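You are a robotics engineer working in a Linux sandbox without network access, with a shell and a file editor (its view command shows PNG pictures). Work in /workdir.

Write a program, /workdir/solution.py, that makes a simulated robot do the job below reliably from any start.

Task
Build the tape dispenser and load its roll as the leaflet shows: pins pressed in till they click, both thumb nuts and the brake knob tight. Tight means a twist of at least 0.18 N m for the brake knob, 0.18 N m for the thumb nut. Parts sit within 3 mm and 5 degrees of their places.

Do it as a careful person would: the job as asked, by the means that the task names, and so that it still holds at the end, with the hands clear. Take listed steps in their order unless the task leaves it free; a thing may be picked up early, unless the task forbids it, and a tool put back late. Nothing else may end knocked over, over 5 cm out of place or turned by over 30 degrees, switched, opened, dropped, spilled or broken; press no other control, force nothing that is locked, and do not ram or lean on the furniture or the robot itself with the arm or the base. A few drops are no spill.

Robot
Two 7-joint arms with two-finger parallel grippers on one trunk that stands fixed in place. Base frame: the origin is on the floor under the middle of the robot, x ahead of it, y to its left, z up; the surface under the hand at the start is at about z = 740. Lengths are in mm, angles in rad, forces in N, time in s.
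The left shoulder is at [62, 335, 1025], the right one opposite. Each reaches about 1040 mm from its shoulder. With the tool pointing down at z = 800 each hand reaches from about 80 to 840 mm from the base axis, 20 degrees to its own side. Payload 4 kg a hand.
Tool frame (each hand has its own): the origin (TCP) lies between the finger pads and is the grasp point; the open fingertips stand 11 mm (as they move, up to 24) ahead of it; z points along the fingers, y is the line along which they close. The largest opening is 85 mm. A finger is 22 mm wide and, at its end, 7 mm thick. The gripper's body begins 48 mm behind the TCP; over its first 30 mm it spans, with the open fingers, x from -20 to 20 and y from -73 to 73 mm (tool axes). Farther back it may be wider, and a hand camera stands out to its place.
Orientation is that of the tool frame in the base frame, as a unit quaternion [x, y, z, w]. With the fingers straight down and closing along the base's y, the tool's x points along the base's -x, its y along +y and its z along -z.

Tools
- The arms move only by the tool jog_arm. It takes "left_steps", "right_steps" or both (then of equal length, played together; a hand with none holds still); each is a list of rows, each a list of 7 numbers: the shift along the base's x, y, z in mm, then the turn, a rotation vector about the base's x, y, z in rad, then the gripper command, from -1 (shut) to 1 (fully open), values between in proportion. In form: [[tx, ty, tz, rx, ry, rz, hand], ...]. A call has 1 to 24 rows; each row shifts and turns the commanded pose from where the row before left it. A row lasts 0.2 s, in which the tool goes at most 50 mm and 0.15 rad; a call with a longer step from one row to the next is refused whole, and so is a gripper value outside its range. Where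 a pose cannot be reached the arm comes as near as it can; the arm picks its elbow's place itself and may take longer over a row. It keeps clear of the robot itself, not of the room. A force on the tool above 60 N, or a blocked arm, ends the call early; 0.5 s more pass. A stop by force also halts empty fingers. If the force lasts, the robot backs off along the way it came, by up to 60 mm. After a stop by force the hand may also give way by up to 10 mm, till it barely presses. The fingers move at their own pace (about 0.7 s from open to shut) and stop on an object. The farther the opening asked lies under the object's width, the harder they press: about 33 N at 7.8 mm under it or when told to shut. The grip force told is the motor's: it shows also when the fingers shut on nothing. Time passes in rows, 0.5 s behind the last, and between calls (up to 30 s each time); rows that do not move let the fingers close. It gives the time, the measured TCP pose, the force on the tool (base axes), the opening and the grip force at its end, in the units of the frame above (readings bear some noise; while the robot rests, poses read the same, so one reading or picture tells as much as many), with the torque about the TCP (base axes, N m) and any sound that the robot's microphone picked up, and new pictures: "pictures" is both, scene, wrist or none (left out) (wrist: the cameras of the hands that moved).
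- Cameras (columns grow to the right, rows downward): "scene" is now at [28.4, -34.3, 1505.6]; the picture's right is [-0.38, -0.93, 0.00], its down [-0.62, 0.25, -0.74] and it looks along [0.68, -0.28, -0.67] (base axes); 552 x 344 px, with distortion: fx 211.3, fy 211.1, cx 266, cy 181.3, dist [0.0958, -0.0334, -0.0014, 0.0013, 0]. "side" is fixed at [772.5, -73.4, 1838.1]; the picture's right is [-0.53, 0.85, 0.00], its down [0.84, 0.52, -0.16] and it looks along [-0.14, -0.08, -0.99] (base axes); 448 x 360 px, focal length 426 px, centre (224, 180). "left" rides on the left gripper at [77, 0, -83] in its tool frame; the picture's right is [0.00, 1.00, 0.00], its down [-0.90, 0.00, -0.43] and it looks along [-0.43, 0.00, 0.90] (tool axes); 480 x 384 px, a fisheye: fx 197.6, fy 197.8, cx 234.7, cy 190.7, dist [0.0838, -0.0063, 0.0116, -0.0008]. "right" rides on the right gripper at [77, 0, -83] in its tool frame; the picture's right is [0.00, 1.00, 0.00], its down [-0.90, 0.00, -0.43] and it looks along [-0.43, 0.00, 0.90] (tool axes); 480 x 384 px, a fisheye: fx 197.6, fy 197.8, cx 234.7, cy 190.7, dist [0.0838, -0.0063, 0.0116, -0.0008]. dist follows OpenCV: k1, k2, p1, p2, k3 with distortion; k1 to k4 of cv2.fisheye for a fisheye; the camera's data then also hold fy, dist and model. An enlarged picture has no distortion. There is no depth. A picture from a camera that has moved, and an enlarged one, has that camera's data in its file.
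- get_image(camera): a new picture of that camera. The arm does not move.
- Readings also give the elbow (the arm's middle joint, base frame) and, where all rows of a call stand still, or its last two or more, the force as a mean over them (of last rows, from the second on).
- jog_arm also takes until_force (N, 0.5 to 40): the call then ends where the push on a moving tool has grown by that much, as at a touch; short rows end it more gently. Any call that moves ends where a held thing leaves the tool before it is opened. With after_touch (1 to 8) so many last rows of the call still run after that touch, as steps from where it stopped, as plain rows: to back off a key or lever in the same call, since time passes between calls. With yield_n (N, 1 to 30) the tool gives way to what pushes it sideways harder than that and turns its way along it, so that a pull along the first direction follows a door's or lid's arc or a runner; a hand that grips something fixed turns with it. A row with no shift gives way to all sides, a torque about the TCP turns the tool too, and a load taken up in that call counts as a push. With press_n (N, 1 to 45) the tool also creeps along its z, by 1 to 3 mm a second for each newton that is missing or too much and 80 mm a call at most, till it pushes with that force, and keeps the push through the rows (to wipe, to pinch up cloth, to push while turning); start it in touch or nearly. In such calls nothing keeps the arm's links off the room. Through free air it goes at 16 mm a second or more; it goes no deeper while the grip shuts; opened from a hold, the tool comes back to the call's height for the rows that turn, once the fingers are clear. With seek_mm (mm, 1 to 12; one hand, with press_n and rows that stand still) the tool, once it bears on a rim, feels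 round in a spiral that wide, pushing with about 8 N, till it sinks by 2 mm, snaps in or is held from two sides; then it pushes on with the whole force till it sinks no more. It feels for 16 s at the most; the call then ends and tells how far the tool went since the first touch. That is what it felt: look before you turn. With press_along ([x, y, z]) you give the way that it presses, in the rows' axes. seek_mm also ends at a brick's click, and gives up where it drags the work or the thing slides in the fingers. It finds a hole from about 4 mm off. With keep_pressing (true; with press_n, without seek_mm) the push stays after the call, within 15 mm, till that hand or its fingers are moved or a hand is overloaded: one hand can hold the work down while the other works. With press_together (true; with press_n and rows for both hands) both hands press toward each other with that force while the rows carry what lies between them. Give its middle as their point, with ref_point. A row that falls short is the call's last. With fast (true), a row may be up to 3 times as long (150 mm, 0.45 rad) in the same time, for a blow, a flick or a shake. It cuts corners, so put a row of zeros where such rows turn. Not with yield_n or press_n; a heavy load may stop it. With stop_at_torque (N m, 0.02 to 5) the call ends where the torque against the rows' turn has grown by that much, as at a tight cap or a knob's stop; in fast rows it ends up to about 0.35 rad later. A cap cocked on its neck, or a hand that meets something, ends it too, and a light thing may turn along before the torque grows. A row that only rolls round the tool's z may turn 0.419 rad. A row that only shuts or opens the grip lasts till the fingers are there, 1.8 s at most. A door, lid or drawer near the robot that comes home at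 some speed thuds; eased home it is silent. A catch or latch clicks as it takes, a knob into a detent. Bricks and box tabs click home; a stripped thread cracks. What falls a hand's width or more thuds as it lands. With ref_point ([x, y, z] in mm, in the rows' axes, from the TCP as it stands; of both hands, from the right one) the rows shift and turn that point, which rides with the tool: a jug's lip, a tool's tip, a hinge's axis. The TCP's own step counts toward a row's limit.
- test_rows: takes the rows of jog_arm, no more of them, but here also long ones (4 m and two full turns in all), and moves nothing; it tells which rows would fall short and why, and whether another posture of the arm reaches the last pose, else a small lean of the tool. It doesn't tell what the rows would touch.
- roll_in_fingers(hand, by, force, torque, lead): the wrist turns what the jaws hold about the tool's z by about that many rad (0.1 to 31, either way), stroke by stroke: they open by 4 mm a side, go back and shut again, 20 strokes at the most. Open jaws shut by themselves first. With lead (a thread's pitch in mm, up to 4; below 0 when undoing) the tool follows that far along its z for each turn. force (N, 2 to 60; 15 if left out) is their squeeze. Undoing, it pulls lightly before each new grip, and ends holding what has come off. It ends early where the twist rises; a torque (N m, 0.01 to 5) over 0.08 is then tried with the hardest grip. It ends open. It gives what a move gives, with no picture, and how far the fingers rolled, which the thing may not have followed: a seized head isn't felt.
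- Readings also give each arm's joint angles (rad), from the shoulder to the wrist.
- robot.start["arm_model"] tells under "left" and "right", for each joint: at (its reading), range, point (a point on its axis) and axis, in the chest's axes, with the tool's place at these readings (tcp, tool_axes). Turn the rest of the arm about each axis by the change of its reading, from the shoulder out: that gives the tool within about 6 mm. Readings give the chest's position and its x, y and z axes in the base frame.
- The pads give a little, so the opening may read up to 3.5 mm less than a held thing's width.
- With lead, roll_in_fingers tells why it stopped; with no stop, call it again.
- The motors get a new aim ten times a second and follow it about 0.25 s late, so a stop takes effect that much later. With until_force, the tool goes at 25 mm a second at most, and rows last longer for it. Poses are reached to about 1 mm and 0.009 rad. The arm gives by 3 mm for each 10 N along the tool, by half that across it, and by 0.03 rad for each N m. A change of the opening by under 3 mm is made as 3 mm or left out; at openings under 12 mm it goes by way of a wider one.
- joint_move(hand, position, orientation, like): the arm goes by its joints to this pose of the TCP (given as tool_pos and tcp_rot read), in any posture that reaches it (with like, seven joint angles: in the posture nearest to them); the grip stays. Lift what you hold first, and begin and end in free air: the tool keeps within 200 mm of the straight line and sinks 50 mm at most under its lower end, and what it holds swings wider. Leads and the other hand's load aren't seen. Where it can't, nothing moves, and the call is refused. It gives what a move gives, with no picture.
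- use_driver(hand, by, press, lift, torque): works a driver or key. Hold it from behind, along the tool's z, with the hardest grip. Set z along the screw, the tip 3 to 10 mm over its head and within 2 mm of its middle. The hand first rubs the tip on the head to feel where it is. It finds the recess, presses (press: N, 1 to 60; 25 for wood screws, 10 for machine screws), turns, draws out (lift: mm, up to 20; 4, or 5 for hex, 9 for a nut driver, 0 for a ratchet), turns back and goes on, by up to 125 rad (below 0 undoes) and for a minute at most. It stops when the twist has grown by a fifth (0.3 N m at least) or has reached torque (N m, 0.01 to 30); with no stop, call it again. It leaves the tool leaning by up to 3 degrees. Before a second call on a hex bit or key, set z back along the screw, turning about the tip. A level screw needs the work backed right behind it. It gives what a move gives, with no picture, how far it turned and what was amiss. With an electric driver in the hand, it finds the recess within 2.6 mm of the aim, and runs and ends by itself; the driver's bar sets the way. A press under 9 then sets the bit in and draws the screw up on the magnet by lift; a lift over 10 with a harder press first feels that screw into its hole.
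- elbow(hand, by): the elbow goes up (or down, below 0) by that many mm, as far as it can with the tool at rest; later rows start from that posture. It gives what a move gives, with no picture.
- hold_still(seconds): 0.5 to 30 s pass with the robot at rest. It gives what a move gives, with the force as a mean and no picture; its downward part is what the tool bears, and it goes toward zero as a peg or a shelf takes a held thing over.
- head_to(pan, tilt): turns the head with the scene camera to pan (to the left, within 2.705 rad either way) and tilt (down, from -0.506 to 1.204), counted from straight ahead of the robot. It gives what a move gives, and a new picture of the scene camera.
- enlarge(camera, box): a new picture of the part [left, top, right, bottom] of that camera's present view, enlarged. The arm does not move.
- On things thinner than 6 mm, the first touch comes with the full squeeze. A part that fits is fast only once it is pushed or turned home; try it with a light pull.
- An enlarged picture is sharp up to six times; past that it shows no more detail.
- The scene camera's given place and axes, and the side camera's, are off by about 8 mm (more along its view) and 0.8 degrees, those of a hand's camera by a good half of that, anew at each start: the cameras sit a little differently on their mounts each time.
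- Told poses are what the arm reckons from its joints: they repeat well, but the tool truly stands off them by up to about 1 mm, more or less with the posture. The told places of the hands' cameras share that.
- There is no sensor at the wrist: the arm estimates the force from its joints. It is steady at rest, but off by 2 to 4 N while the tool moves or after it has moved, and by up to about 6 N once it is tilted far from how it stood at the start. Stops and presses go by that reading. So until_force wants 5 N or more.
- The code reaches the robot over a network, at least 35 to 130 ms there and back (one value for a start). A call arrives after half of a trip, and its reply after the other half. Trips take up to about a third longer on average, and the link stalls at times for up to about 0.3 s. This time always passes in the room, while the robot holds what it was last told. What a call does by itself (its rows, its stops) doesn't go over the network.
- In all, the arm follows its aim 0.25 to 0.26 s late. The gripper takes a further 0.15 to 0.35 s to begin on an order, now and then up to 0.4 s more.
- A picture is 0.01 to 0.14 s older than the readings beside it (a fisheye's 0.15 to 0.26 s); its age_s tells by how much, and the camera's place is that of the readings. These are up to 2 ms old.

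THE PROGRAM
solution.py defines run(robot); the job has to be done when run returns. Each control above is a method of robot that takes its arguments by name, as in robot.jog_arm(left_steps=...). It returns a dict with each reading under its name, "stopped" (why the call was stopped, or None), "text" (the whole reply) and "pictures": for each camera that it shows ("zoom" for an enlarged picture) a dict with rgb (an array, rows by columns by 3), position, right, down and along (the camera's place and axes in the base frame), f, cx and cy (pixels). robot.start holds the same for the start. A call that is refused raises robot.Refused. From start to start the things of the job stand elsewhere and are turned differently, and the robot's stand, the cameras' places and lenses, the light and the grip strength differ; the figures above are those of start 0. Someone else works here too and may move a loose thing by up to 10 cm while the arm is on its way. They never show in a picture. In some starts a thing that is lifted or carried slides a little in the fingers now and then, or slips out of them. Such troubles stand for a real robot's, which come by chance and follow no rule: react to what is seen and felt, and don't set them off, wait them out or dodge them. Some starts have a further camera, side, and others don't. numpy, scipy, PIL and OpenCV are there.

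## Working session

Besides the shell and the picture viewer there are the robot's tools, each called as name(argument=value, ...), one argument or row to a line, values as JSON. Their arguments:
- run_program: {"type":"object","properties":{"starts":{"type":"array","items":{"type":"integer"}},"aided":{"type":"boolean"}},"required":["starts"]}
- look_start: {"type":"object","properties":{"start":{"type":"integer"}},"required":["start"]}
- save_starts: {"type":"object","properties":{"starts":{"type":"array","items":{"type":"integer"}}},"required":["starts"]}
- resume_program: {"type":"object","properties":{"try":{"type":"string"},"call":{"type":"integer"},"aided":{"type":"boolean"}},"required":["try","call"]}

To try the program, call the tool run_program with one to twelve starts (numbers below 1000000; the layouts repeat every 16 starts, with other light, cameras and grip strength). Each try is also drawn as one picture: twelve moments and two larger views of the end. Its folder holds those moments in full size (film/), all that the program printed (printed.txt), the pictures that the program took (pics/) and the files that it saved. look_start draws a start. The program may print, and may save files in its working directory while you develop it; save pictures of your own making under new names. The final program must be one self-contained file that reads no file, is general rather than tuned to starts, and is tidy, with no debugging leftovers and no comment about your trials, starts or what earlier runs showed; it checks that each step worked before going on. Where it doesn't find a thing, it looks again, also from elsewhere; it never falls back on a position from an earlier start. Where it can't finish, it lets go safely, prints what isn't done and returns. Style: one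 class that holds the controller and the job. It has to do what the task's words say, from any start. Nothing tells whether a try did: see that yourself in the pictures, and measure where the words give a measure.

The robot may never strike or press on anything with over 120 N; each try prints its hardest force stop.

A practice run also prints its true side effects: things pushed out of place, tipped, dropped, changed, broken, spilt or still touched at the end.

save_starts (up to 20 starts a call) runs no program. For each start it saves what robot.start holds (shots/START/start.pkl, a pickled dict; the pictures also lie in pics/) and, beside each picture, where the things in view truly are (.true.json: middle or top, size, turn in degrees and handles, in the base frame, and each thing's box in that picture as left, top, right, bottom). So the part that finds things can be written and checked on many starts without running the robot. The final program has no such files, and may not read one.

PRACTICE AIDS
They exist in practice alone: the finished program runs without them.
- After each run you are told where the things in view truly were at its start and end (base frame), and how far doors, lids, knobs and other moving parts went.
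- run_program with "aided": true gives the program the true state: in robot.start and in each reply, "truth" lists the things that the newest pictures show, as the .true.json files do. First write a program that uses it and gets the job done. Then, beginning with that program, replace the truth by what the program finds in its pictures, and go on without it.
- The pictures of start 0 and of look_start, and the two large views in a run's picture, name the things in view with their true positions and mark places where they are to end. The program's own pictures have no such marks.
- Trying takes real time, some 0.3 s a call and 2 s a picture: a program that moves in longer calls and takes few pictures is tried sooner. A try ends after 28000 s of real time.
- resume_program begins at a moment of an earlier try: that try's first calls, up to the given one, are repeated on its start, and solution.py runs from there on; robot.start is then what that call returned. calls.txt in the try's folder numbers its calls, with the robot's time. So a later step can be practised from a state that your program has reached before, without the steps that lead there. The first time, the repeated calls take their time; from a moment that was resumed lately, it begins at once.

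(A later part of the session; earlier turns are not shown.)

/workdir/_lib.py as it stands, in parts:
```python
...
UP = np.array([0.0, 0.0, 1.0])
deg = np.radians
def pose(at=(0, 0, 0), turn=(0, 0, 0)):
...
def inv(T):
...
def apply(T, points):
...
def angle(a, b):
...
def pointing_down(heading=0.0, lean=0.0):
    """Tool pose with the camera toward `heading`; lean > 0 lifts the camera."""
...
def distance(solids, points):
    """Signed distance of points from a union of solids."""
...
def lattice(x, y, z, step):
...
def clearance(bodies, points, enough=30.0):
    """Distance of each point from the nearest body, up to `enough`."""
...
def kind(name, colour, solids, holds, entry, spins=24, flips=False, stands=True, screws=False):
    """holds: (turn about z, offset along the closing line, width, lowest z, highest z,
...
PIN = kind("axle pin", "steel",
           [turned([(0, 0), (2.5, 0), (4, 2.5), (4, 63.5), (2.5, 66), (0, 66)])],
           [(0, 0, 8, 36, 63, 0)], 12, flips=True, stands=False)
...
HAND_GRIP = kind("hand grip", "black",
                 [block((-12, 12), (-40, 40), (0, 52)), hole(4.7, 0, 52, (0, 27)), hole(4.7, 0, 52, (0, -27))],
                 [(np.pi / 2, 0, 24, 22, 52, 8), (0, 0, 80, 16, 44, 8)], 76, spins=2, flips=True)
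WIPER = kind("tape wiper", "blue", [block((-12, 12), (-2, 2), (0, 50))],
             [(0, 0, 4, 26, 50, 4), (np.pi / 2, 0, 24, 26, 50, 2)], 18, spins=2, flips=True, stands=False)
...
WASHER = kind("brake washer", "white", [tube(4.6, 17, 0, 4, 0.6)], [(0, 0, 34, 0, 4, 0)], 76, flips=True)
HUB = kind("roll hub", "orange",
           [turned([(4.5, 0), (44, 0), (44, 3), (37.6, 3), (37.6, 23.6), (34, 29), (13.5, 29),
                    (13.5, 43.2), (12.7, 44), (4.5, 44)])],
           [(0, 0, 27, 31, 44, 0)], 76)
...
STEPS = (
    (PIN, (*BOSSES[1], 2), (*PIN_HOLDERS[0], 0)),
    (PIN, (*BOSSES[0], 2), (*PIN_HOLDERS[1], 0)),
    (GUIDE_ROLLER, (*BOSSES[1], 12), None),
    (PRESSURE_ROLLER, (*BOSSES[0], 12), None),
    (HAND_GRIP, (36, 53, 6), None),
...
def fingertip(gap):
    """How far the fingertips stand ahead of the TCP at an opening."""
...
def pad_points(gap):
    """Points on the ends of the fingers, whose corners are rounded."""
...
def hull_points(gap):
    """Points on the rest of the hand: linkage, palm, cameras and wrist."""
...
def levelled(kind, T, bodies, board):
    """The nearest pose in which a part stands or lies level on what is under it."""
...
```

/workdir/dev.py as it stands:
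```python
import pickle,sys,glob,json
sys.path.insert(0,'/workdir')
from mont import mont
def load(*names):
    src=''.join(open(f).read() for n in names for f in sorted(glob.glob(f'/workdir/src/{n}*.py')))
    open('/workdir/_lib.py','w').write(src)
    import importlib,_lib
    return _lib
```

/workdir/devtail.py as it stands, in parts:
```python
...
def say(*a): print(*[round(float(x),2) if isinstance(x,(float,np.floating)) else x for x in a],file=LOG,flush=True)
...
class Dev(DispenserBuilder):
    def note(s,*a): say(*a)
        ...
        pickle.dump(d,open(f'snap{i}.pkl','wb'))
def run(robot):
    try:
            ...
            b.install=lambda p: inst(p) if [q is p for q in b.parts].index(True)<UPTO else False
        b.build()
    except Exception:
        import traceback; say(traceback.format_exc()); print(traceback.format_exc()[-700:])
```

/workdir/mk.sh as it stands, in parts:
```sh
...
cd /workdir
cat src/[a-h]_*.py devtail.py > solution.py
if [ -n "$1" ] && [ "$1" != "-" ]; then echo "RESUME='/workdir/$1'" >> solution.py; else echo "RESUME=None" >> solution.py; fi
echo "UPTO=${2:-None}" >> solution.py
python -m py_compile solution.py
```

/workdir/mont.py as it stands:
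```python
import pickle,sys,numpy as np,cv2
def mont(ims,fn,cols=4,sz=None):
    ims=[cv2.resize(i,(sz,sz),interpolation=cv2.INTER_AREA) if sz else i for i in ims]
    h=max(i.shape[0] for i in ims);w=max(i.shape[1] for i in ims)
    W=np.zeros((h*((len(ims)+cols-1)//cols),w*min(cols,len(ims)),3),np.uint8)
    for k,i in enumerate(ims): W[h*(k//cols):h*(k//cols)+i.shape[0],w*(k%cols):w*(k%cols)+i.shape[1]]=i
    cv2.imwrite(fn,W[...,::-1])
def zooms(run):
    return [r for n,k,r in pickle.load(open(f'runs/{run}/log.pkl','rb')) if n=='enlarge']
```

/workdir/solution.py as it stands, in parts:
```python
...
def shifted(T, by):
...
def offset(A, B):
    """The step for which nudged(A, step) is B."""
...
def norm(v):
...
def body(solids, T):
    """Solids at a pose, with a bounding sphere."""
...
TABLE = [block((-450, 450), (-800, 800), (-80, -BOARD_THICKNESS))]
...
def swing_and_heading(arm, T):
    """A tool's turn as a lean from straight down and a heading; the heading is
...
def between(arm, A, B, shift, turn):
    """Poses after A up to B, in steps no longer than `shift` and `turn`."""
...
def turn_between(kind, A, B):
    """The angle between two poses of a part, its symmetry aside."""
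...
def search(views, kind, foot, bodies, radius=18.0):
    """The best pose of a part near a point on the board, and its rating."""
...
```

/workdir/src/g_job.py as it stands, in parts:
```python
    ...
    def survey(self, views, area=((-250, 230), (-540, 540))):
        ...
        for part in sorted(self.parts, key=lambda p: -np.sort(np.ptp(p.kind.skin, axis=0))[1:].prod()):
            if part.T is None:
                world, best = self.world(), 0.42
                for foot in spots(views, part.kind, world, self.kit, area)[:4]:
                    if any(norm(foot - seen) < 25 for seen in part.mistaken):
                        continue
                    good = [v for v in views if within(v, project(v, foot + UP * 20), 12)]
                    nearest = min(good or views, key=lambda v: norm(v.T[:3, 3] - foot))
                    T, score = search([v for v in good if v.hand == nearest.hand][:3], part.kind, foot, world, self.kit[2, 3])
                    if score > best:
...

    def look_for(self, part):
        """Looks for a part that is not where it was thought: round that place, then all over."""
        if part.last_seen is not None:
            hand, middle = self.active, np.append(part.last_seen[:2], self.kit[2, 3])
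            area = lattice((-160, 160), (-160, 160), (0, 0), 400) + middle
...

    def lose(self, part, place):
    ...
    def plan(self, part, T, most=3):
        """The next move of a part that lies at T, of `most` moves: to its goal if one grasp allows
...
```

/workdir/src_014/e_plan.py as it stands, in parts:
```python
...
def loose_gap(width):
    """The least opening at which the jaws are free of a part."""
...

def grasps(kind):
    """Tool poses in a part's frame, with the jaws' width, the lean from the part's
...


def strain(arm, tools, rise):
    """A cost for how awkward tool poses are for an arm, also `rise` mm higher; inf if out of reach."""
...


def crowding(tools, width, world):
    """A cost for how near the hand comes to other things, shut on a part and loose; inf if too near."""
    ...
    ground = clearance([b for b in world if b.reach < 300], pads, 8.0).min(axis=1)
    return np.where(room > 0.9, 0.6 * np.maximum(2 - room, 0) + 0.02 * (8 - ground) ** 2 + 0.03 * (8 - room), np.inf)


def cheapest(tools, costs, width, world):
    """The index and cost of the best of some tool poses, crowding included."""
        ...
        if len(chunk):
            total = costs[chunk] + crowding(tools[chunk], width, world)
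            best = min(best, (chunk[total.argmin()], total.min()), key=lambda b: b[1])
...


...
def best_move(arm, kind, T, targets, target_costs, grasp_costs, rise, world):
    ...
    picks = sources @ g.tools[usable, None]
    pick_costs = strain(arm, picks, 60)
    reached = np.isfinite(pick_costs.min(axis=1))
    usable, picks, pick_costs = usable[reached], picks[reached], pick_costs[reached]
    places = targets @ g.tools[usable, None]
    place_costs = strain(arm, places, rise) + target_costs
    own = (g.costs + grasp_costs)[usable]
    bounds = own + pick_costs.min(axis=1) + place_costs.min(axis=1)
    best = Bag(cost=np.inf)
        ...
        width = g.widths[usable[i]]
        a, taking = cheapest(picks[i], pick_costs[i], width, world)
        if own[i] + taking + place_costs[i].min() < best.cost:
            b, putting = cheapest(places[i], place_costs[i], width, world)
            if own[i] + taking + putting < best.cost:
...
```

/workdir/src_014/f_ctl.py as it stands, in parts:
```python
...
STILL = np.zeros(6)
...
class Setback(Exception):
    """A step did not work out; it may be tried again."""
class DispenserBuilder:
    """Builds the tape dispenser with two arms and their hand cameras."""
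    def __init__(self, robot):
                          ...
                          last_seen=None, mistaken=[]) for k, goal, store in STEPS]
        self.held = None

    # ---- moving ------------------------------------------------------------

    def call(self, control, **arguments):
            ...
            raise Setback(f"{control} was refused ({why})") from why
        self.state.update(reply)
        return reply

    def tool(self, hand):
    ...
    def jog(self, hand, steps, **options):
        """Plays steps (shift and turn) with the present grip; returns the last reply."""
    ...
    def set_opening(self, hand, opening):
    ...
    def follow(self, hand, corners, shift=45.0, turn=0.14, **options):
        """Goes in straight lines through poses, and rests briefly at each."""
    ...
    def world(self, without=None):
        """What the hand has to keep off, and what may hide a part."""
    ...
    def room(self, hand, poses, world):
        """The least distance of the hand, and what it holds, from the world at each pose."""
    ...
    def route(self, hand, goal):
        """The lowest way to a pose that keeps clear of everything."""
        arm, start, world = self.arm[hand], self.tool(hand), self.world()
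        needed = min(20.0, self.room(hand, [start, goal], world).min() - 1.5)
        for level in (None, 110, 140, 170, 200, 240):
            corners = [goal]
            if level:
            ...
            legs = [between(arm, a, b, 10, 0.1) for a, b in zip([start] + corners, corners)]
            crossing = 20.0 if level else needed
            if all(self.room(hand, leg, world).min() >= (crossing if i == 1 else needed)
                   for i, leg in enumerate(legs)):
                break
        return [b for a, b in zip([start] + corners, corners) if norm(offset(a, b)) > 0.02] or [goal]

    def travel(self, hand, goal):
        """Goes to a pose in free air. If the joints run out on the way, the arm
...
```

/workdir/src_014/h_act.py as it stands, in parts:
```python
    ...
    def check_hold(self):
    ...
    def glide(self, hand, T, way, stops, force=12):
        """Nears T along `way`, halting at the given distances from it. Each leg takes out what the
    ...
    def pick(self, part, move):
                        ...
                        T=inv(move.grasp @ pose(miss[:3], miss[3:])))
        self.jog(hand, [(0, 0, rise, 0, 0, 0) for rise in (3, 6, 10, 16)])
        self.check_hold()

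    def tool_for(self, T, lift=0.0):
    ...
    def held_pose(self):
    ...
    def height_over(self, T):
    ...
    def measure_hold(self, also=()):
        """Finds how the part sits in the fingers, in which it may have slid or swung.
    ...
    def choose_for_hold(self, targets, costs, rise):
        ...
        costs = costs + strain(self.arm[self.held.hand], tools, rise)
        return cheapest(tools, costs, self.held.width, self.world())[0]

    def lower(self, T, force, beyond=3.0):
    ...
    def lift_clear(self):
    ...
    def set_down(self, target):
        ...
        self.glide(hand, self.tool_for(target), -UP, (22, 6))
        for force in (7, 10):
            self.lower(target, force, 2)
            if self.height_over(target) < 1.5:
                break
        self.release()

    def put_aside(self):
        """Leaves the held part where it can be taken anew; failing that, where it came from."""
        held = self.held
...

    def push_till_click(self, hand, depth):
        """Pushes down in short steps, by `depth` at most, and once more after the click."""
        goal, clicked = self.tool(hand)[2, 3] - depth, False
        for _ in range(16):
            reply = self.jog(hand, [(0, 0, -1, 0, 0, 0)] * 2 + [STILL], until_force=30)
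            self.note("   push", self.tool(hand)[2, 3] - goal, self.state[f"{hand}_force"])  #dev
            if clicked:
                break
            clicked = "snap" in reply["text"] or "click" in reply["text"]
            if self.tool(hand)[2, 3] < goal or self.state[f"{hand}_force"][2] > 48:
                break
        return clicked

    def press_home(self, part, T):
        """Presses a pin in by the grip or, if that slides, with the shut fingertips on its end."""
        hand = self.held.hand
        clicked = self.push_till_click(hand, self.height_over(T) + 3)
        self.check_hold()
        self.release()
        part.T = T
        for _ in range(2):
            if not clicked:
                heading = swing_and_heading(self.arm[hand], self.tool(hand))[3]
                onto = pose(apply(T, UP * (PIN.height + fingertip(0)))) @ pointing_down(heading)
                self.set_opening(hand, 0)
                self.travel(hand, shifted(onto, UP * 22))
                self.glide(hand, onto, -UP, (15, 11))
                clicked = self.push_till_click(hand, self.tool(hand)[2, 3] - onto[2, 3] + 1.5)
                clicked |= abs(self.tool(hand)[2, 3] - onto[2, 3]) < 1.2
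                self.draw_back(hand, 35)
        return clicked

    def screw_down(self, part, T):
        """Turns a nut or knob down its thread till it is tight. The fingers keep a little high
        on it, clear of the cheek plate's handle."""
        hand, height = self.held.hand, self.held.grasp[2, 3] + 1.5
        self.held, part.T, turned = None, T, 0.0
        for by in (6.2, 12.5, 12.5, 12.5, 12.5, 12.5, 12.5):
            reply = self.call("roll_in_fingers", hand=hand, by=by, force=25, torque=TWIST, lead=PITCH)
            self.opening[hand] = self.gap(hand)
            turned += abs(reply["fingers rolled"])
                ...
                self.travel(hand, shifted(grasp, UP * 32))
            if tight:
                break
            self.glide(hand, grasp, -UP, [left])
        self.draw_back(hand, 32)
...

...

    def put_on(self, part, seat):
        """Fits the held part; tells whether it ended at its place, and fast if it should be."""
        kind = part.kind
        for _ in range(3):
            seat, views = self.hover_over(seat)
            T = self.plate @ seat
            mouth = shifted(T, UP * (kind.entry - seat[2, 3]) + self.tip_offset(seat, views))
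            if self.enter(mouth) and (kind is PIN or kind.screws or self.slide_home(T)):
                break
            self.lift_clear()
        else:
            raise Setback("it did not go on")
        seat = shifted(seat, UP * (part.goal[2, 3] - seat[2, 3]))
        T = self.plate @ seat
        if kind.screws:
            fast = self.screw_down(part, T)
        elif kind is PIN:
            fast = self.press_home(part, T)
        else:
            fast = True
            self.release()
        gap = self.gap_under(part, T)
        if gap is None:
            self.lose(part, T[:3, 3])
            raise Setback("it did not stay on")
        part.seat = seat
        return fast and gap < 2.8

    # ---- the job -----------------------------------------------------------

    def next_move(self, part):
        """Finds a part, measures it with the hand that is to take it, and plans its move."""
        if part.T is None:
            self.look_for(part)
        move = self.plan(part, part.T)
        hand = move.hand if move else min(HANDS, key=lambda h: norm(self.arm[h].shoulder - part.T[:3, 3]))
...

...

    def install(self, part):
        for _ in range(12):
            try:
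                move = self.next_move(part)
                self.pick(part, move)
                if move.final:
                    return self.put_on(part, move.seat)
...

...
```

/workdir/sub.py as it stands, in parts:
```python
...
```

```bash
cd /workdir && cat > t_plan.py <<'E'
from dev import *
load('a','b','c','d','e','f','g')
from _lib import *
import time
np.set_printoptions(precision=2,suppress=True,linewidth=150)
KINDS={k.name:k for k,_,_ in STEPS}
def restore(f):
    d=pickle.load(open(f,'rb')); b=DispenserBuilder.__new__(DispenserBuilder); vars(b).update(d)
    b.parts=[Bag(**{**p,'kind':KINDS[p['kind']]}) for p in d['parts']]; b.note=lambda *a:None
    return b
def chain(b,p):
    o=''
    for i in range(4):
        m=b.plan(p,p.T)
        if m is None: return o+'FAIL'
        l=[np.degrees(angle((T@m.grasp)[:3,2],-UP)) for T in (m.source,m.target)]
        o+=f"{m.hand[0].upper()}{m.cost:.1f}"+(f"({l[0]:.0f},{l[1]:.0f})" if max(l)>3 else '')+('' if m.final else '>')
        p.T=m.target; b.active=m.hand
        if m.final: return o
    return o+'LOOP'
if __name__=='__main__':
  rng=np.random.default_rng(int(sys.argv[1])); N=int(sys.argv[2])
  for i in map(int,sys.argv[3:]):
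    n=0; t=time.time(); fails=0
    while n<N:
        b=restore(f'runs/014_start{rng.choice([4,11])}/snap{i}.pkl'); p=b.parts[i]; k=p.kind; W=b.world(p)
        face=[(0,np.pi/2,0),(np.pi,0,0),(0,0,0)][rng.integers(1 if k is PIN else 3)] if k.round else (np.pi/2,0,0) if k is WIPER else [(0,np.pi/2,0),(np.pi/2,0,0),(0,0,0)][rng.integers(3)] if k is HAND_GRIP else [(0,0,0),(np.pi,0,0)][rng.integers(2)]
        if k is WASHER: face=(0,0,0)
        if k is HUB and face[1]: continue
        xy=(rng.uniform(-200,150),rng.uniform(-250,250),30)
        T=levelled(k,b.kit@pose(xy,UP*rng.uniform(0,7))@pose(turn=face)@pose(-k.mid),W,b.kit[2,3])
        if clearance(W,apply(T,k.bulk)).min()<-0.5: continue
        n+=1; p.T=T; o=chain(b,p); fails+='FAIL' in o or 'LOOP' in o
        print(k.name,apply(inv(b.kit)@T,k.mid).round(),np.degrees(angle(T[:3,2],UP)).round(),o,flush=True)
    print('==',k.name,fails,'/',N,round((time.time()-t)/N,1),'s')
E
(OMP_NUM_THREADS=1 timeout 550 python t_plan.py 0 14 0 5 > /tmp/a.txt 2>&1 & sleep 3; OMP_NUM_THREADS=1 timeout 550 python t_plan.py 1 10 9 7 12 >/tmp/b.txt 2>&1; wait; cat /tmp/a.txt /tmp/b.txt)
```

```text
axle pin [-106. -230.    4.] 90.0 FAIL
axle pin [ 85. 206.   4.] 90.0 FAIL
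axle pin [-10. 218.   4.] 90.0 FAIL
axle pin [-199.  179.   -8.] 90.0 FAIL
axle pin [-139.  182.    4.] 90.0 L3.7(45,45)
axle pin [-95. -39.   4.] 90.0 FAIL
axle pin [-66. 249.   4.] 90.0 FAIL
axle pin [-120.   62.    4.] 90.0 FAIL
axle pin [  75. -130.    4.] 90.0 FAIL
axle pin [-179.  -82.   -8.] 90.0 FAIL
axle pin [ -58. -151.    4.] 90.0 FAIL
axle pin [-95.  86.   4.] 90.0 FAIL
axle pin [130. -67.   4.] 90.0 FAIL
axle pin [-25. -37.  10.] 90.0 FAIL
== axle pin 13 / 14 24.6 s
tape wiper [132. -20.   2.] 90.0 FAIL
tape wiper [-195.  182.  -10.] 90.0 FAIL
tape wiper [ 81. 212.   2.] 90.0 FAIL
tape wiper [-45. 216.   2.] 90.0 FAIL
tape wiper [-194.  129.  -10.] 90.0 FAIL
tape wiper [-79. -35.   2.] 90.0 FAIL
tape wiper [-99. -44.   2.] 90.0 FAIL
tape wiper [ 19. 230.   2.] 90.0 FAIL
tape wiper [  8. 174.   2.] 90.0 FAIL
tape wiper [-58. 205.   2.] 90.0 FAIL
tape wiper [-55. 165.   2.] 90.0 FAIL
tape wiper [ -72. -211.    2.] 90.0 FAIL
tape wiper [ 46. 222.   2.] 90.0 FAIL
tape wiper [-29. 238.   2.] 90.0 FAIL
== tape wiper 14 / 14 2.4 s
brake washer [-52. 164.   2.] 0.0 FAIL
brake washer [-190.  127.  -10.] 0.0 FAIL
brake washer [ -59. -148.    2.] 0.0 FAIL
brake washer [-102.   -7.    2.] 0.0 FAIL
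brake washer [139.   8.   2.] 0.0 FAIL
brake washer [-15. -20.   8.] 0.0 FAIL
brake washer [98. 46.  2.] 0.0 FAIL
```

```bash
cd /workdir && python - <<'E'
s=open('src/e_plan.py').read()
a=s.index('def grasps(kind):'); b=s.index('def strain(')
s=s[:a]+'''def grazing_depths(tool, width, skin):
    """How far a tool can go along its z till its fingertips graze the floor on which a thin part rests."""
    pads = apply(tool, pad_points(width))
    ups = [up for up in np.vstack([np.eye(3), -np.eye(3)]) if tool[:3, 2] @ up < -0.5 and np.ptp(skin @ up) < 9]
    return [((skin @ up).min() + 0.5 - (pads @ up).min()) / (tool[:3, 2] @ up) for up in ups]


def grasps(kind):
    """Tool poses in a part's frame, with the jaws' width, the lean from the part's
    axis, whether the tool is on that axis, and a cost for how poor the hold is."""
    if not hasattr(kind, "grasps"):
        rows = []
        for turn, aside, width, low, high, half in kind.holds:
            frame, tip = pose(turn=UP * turn) @ pose((0, aside, 0)), fingertip(width)
            patch = apply(frame, lattice((-half, half), (0, 0), (low, high), 1.0))
            wanted = min(0.8 * (high - low), 17)
            hull = hull_points(loose_gap(width))
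            for side, lean, across in itertools.product(
                    (0, np.pi)[:2 if len(kind.twins) == 1 else 1], deg(np.arange(-172.5, 181, 7.5)), (0, -4, 4, -8, 8)):
                base = frame @ pose(UP * (low + high) / 2) @ pointing_down(side, lean) @ pose((across, 0, -tip))
                for depth in (*np.arange(-6, 17, 1.5 if high - low < 16 else 3), *grazing_depths(base, width, kind.skin)):
                    tool = base @ pose(UP * depth)
                    x, _, z = apply(inv(tool), patch).T
                    held = (np.abs(x) <= 10) & (z <= tip - 0.5) & (z >= tip - 30)
                    length = np.ptp(patch[held, 2]) if held.any() else 0
                    if (length >= wanted * (0.55 if kind.stands else 0.25)
                            and distance(kind.solids, apply(tool, hull)).min() > 3):
                        cost = (3 * max(1 - length / wanted, 0) + 0.05 * abs(x[held].mean()) + 0.03 * abs(across)
                                + 0.02 * abs(tip - z[held].mean() - 9) + (width > 60))
                        rows.append((tool, width, lean, across == 0 and abs(lean) < 0.01, cost))
        tools, widths, leans, coaxial, costs = map(np.array, zip(*rows))
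        kind.grasps = Bag(tools=tools, widths=widths, leans=leans, coaxial=coaxial, costs=costs)
    return kind.grasps


'''+s[b:]
open('src/e_plan.py','w').write(s)
from sub import sub
sub('src/e_plan.py',('''    return np.where(room > 0.9, 0.6 * np.maximum(2 - room, 0) + 0.02 * (8 - ground) ** 2 + 0.03 * (8 - room), np.inf)''',
'''    cost = 0.03 * (8 - room) + 0.6 * np.maximum(2 - room, 0) + 0.02 * (8 - ground) ** 2
    return np.where(room > (0.2 if thin else 0.9), cost + 2 * np.maximum(0.9 - room, 0), np.inf)'''),
('def crowding(tools, width, world):','def crowding(tools, width, world, thin):'),
('def cheapest(tools, costs, width, world):','def cheapest(tools, costs, kind, width, world):'),
('crowding(tools[chunk], width, world)','crowding(tools[chunk], width, world, np.ptp(kind.skin, axis=0).min() < 9)'),
('cheapest(picks[i], pick_costs[i], width, world)','cheapest(picks[i], pick_costs[i], kind, width, world)'),
('cheapest(places[i], place_costs[i], width, world)','cheapest(places[i], place_costs[i], kind, width, world)'),
('''    pick_costs = strain(arm, picks, 60)
''','''    pick_costs = strain(arm, picks, 60)
    floor = apply(T, kind.skin)[:, 2].min()
    for width in set(g.widths):
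        same = g.widths[usable] == width
        lowest = (picks[same][..., 2, :3] @ pad_points(width).T).min(axis=-1) + picks[same][..., 2, 3]
        pick_costs[same] += np.where(lowest < floor - 12 * (floor > board + 7), np.inf, 0)
''') if False else ('def strain(','def strain('))
sub('src/h_act.py',('cheapest(tools, costs, self.held.width, self.world())','cheapest(tools, costs, self.held.part.kind, self.held.width, self.world())'))
E
(OMP_NUM_THREADS=1 timeout 400 python t_plan.py 0 10 5 0 > /tmp/a.txt 2>&1 & sleep 3; OMP_NUM_THREADS=1 timeout 400 python t_plan.py 1 8 9 7 12 >/tmp/b.txt 2>&1; wait; cat /tmp/a.txt /tmp/b.txt)
```

```text
tape wiper [-106. -230.    2.] 90.0 L5.4(53,37)
tape wiper [ 85. 206.   2.] 90.0 L5.1(68,22)
tape wiper [-10. 218.   2.] 90.0 L6.2(45,45)
tape wiper [-199.  179.  -10.] 90.0 L6.5(37,52)
tape wiper [-139.  182.    2.] 90.0 L5.8(68,22)
tape wiper [-95. -39.   2.] 90.0 L6.2(45,45)
tape wiper [-30. 195.   2.] 90.0 L6.2(45,45)
tape wiper [-82. -54.   2.] 90.0 L9.0(30,60)
tape wiper [-120.   62.    2.] 90.0 L5.4(53,37)
tape wiper [-179.  -82.  -10.] 90.0 L5.1(68,22)
== tape wiper 0 / 10 2.2 s
axle pin [ -58. -151.    4.] 90.0 R5.5(45,45)
axle pin [-95.  86.   4.] 90.0 R5.3(60,30)
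axle pin [130. -67.   4.] 90.0 R6.4(37,52)
axle pin [-25. -37.  10.] 90.0 R6.5(53,38)
axle pin [132. -20.   4.] 90.0 L5.7(52,38)
axle pin [-195.  182.   -8.] 90.0 L5.5(45,45)
axle pin [ 135. -176.    4.] 90.0 R3.9(15,15)>R5.1(47,45)
axle pin [ 88. -10.   4.] 90.0 R5.4(67,23)
axle pin [ 81. 212.   4.] 90.0 L5.6(45,45)
axle pin [-45. 216.   4.] 90.0 L6.9(30,60)
== axle pin 0 / 10 5.4 s
brake washer [-52. 164.   2.] 0.0 R3.9
brake washer [-190.  127.  -10.] 0.0 R3.9
brake washer [ -59. -148.    2.] 0.0 R3.9
brake washer [-102.   -7.    2.] 0.0 R3.9
brake washer [139.   8.   2.] 0.0 R4.9(15,15)
brake washer [-15. -20.   8.] 0.0 FAIL
brake washer [98. 46.  2.] 0.0 FAIL
brake washer [-22.   5.   8.] 0.0 FAIL
== brake washer 3 / 8 39.7 s
thumb nut [  81. -154.   12.] 90.0 R0.9>R3.7(22,68)>L0.5
thumb nut [101. 188.   7.] 0.0 L1.0(7,8)>R0.8
thumb nut [-198.   73.   -0.] 90.0 L2.5(30,60)>L0.5
thumb nut [-101. -142.    8.] 0.0 R0.7
thumb nut [-52.  45.  70.] 0.0 R1.0
thumb nut [122. 163.   7.] 0.0 L1.2(15,15)>R0.8
thumb nut [-114.  134.    7.] 180.0 L3.3(60,30)>L2.6(30,60)>R0.8
thumb nut [-178.  163.   -5.] 0.0 L0.5
== thumb nut 0 / 8 6.7 s
brake collar [-89.  96.   6.] 180.0 R1.2
brake collar [-198. -119.   -6.] 180.0 R1.1
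brake collar [-49. 184.   6.] 180.0 R1.5(7,8)
```

```bash
cd /workdir && python - <<'E'
from sub import sub
sub('src/f_ctl.py',
('''        self.held = None

''','''        self.held = None
        self.clicked = False

'''),
('''        self.state.update(reply)
''','''        self.state.update(reply)
        self.clicked |= bool(re.search("heard:.*(snap|click)", reply["text"]))
'''),
('''        """The lowest way to a pose that keeps clear of everything."""
        arm, start, world = self.arm[hand], self.tool(hand), self.world()
        needed = min(20.0, self.room(hand, [start, goal], world).min() - 1.5)
        for level in (None, 110, 140, 170, 200, 240):
''','''        """The lowest way to a pose that keeps clear of everything. A long one also
        keeps over the height of the loose parts, since one may have been moved."""
        arm, start, world = self.arm[hand], self.tool(hand), self.world()
        needed = min(20.0, self.room(hand, [start, goal], world).min() - 1.5)
        strewn = world + [body(TABLE, shifted(self.kit, UP * 52))] * int(norm(offset(start, goal)[:2]) > 70)
        for level in (None, 110, 140, 170, 200, 240):
'''),
('''            crossing = 20.0 if level else needed
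            if all(self.room(hand, leg, world).min() >= (crossing if i == 1 else needed)
                   for i, leg in enumerate(legs)):
                break
''','''            crossing = self.room(hand, legs[len(legs) // 2], strewn).min()
            if crossing >= (20.0 if level else needed) and self.room(hand, sum(legs, []), world).min() >= needed:
                break
'''))
sub('src/g_job.py',
('''        """Looks for a part that is not where it was thought: round that place, then all over."""
        if part.last_seen is not None:
''','''        """Looks for a part that is not where it was thought: on its post if it was lost
        near there, round the place where it was last seen, then all over."""
        goal = self.plate @ part.goal
        if part.last_seen is not None and norm((part.last_seen - goal[:3, 3])[:2]) < 50:
            gap = self.gap_under(part, goal)
            if gap is not None:
                part.T = shifted(goal, UP * gap)
                return
        if part.last_seen is not None:
'''))
s=open('src/h_act.py').read()
a=s.index('    def push_till_click('); b=s.index('    def screw_down(')
s=s[:a]+'''    def push_till_click(self, hand, depth):
        """Pushes down in short steps, by `depth` at most, and once more after the click."""
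        goal = self.tool(hand)[2, 3] - depth
        for _ in range(32):
            last = self.clicked
            self.jog(hand, [(0, 0, -1, 0, 0, 0)] * 2 + [STILL], until_force=30)
            self.note("   push", self.tool(hand)[2, 3] - goal, self.state[f"{hand}_force"])  #dev
            if last or self.tool(hand)[2, 3] < goal or self.state[f"{hand}_force"][2] > 50:
                break
        for _ in range(12):
            if self.state[f"{hand}_force"][2] > 16:
                self.jog(hand, [(0, 0, 1.5, 0, 0, 0)] * 2 + [STILL])

    def push_pin(self, T):
        """Pushes the held pin into its boss. Tells whether it clicked or, having slid
        in the fingers first, at least stands in the bore."""
        for attempt in range(2):
            if attempt:
                self.feel_in()
            self.push_till_click(self.held.hand, self.height_over(T) + 3)
            self.check_hold()
            if self.clicked:
                return True
            self.measure_hold()
        return self.height_over(T) < 7

    def press_home(self, hand, T):
        """Presses a pin that has not clicked yet with the shut fingertips on its end."""
        for _ in range(2):
            if not self.clicked:
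                heading = swing_and_heading(self.arm[hand], self.tool(hand))[3]
                onto = pose(apply(T, UP * (PIN.height + fingertip(0)))) @ pointing_down(heading)
                self.set_opening(hand, 0)
                self.travel(hand, shifted(onto, UP * 24))
                self.glide(hand, onto, -UP, (17, 12))
                self.push_till_click(hand, self.tool(hand)[2, 3] - onto[2, 3] + 3)
                self.clicked |= abs(self.tool(hand)[2, 3] - onto[2, 3]) < 1.5
                self.draw_back(hand, 45)
        return self.clicked

'''+s[b:]
a=s.index('    def put_on('); b=s.index('    # ---- the job')
s=s[:a]+'''    def put_on(self, part, seat):
        """Fits the held part and checks that it ended at its place; tells whether it is fast, if it should be."""
        kind, hand, self.clicked = part.kind, self.held.hand, False
        for _ in range(3):
            seat, views = self.hover_over(seat)
            T = self.plate @ seat
            mouth = shifted(T, UP * (kind.entry - seat[2, 3]) + self.tip_offset(seat, views))
            if self.enter(mouth) and (kind.screws or (self.push_pin if kind is PIN else self.slide_home)(T)):
                break
            self.lift_clear()
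        else:
            raise Setback("it did not go on")
        seat = shifted(seat, UP * (part.goal[2, 3] - seat[2, 3]))
        T = self.plate @ seat
        if kind.screws:
            fast = self.screw_down(part, T)
        else:
            self.release()
            fast = kind is not PIN or self.press_home(hand, T)
        gap = self.gap_under(part, T)
        if gap is None:
            self.lose(part, T[:3, 3])
            raise Setback("it did not stay on")
        if gap > 2.8 and not kind.screws:
            part.T = shifted(T, UP * gap)
            raise Setback("it sits too high")
        part.seat = seat
        return fast and gap < 2.8

'''+s[b:]
open('src/h_act.py','w').write(s)
sub('src/h_act.py',
('''            if tight:
                break
            self.glide(hand, grasp''','''            if tight or "hold nothing" in reply["text"]:
                break
            self.glide(hand, grasp'''),
('''        self.jog(hand, [(0, 0, rise, 0, 0, 0) for rise in (3, 6, 10, 16)])
        self.check_hold()
''','''        if self.is_on_post(part):
            self.lift_clear()
        else:
            self.jog(hand, [(0, 0, rise, 0, 0, 0) for rise in (3, 6, 10, 16)])
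            self.check_hold()

    def is_on_post(self, part):
        """Whether a part was seen upright over its goal, at whatever height."""
        goal = self.plate @ part.goal
        miss = apply(part.T, part.kind.mid) - apply(goal, part.kind.mid)
        return norm(miss[:2]) < 4 and turn_between(part.kind, part.T, goal) < 0.2
'''),
('''        """Finds a part, measures it with the hand that is to take it, and plans its move."""
        if part.T is None:
            self.look_for(part)
''','''        """Measures a part with the hand that is to take it, and plans its move."""
'''),
('''            try:
                move = self.next_move(part)
''','''            try:
                if part.T is None:
                    self.look_for(part)
                if self.has_fallen_home(part):
                    part.seat = part.goal
                    return True
                move = self.next_move(part)
'''),
('''    def install(self, part):
''','''    def has_fallen_home(self, part):
        """Whether a part that needs no fastening has dropped into its very place."""
        if part.kind is PIN or part.kind.screws or not self.is_on_post(part):
            return False
        gap = self.gap_under(part, self.plate @ part.goal)
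        return gap is not None and gap < 2

    def install(self, part):
'''),
('''        for force in (7, 10):
            self.lower(target, force, 2)
            if self.height_over(target) < 1.5:
                break
        self.release()
''','''        for force in (7, 10):
            self.lower(target, force, 2)
            if self.height_over(target) < 1.5:
                break
        if self.height_over(target) > 5:
            self.feel_in()
        self.release()
'''))
sub('devtail.py',
('''def run(robot):''','''    def travel(s,hand,goal):
        if DROP and s.held:
            i=[p is s.held.part for p in s.parts].index(True)
            if i not in DROPPED:
                DROPPED.add(i)
                if RNG.random()<DROP.get(i,DROP['other']):
                    c=s.route(hand,goal); P=sum((between(s.arm[hand],a,b,10,.1) for a,b in zip([s.tool(hand)]+c,c)),[])
                    j=len(P)-1 if RNG.random()<.12 else RNG.integers(len(P))
                    s.follow(hand,s.route(hand,P[j]),shift=30.,turn=.12); say('  ! FIXTURE DROP',j,len(P),apply(inv(s.kit),s.held_pose()[:3,3]))
                    s.set_opening(hand,min(s.held.width+14,85)); s.jog(hand,[STILL]*3); s.set_opening(hand,0); s.check_hold()
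        super().travel(hand,goal)
DROPPED=set(); RNG=np.random.default_rng()
def run(robot):'''),
('''        b.build()
''','''        if DROP:
            inst2=b.install; bad=[]
            def goon(p):
                i=[q is p for q in b.parts].index(True)
                if bad and (i<9 or bad[-1]>=9) or b.held: return True
                if not inst2(p): bad.append(i); say('  !!! STEP FAILED',i); print('STEP FAILED',i); p.T=None if p.seat is None else p.T; p.mistaken=[]
                return True
            b.install=goon
        b.build()
'''))
sub('mk.sh',('python -m py','echo "DROP=${3:-None}" >> solution.py\npython -m py'))
E
./mk.sh - None "{0:.4,1:.4,5:.6,7:.25,8:.25,9:.6,12:.3,13:.3,'other':.15}" && tail -3 solution.py && python -m pyflakes solution.py 2>/dev/null | head; grep -n "def survey" -A18 src/g_job.py
```

```text
RESUME=None
UPTO=None
DROP={0:.4,1:.4,5:.6,7:.25,8:.25,9:.6,12:.3,13:.3,'other':.15}
28:    def survey(self, views, area=((-250, 230), (-540, 540))):
29-        """Looks in wide views for every loose part whose place is not known."""
30-        for part in sorted(self.parts, key=lambda p: -np.sort(np.ptp(p.kind.skin, axis=0))[1:].prod()):
31-            if part.T is None:
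32-                world, best = self.world(), 0.42
33-                for foot in spots(views, part.kind, world, self.kit, area)[:4]:
34-                    if any(norm(foot - seen) < 25 for seen in part.mistaken):
35-                        continue
36-                    good = [v for v in views if within(v, project(v, foot + UP * 20), 12)]
37-                    nearest = min(good or views, key=lambda v: norm(v.T[:3, 3] - foot))
38-                    T, score = search([v for v in good if v.hand == nearest.hand][:3], part.kind, foot, world, self.kit[2, 3])
39-                    if score > best:
40-                        part.T, best = T, score
41-                    if best > 0.62:
42-                        break
43-
44-    def look_for(self, part):
45-        """Looks for a part that is not where it was thought: on its post if it was lost
46-        near there, round the place where it was last seen, then all over."""
```

```bash
cd /workdir && cat > t_route.py <<'E'
from dev import *
load('a','b','c','d','e','f','g','h')
from _lib import *
exec(open('t_plan.py').read().split('from _lib import *')[1].split("if __name__")[0])
b=restore('runs/014_start4/snap3.pkl'); h=b.active; print(b.tool(h)[:3,3])
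for g in ((600,-200,810),(500,0,830),b.tool(h)[:3,3]+(30,0,10)):
    print([T[:3,3] for T in b.route(h,pose(g)@pointing_down())])
print([b.is_on_post(p) for p in b.parts])
E
OMP_NUM_THREADS=1 python t_route.py; python -c "import pyflakes" ; python - <<'E'
import ast,builtins,symtable
src=open('/workdir/solution.py').read()
top=symtable.symtable(src,'s','exec'); G={s.get_name() for s in top.get_symbols() if s.is_assigned() or s.is_imported() or s.is_namespace()}
def walk(t):
    for s in t.get_symbols():
        if s.is_global() and s.is_referenced() and s.get_name() not in G and not hasattr(builtins,s.get_name()): print('undefined',s.get_name(),t.get_name())
    for c in t.get_children(): walk(c)
walk(top)
E
free -m | head -2
```

```text
[611.4 -65.1 858. ]
[array([611.4 , -65.1 , 891.91]), array([ 600.  , -200.  ,  891.91]), array([ 600., -200.,  810.])]
[array([611.4 , -65.1 , 891.91]), array([500.  ,   0.  , 891.91]), array([500.,   0., 830.])]
[array([641.4, -65.1, 868. ])]
[np.True_, np.True_, np.True_, np.False_, np.False_, np.False_, np.False_, np.False_, np.False_, np.False_, np.False_, np.False_, np.False_, np.False_]
               total        used        free      shared  buff/cache   available
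Mem:            3984         367        3541          13         300        3617Traceback (most recent call last):
  File "<string>", line 1, in <module>
    import pyflakes
ModuleNotFoundError: No module named 'pyflakes'
```

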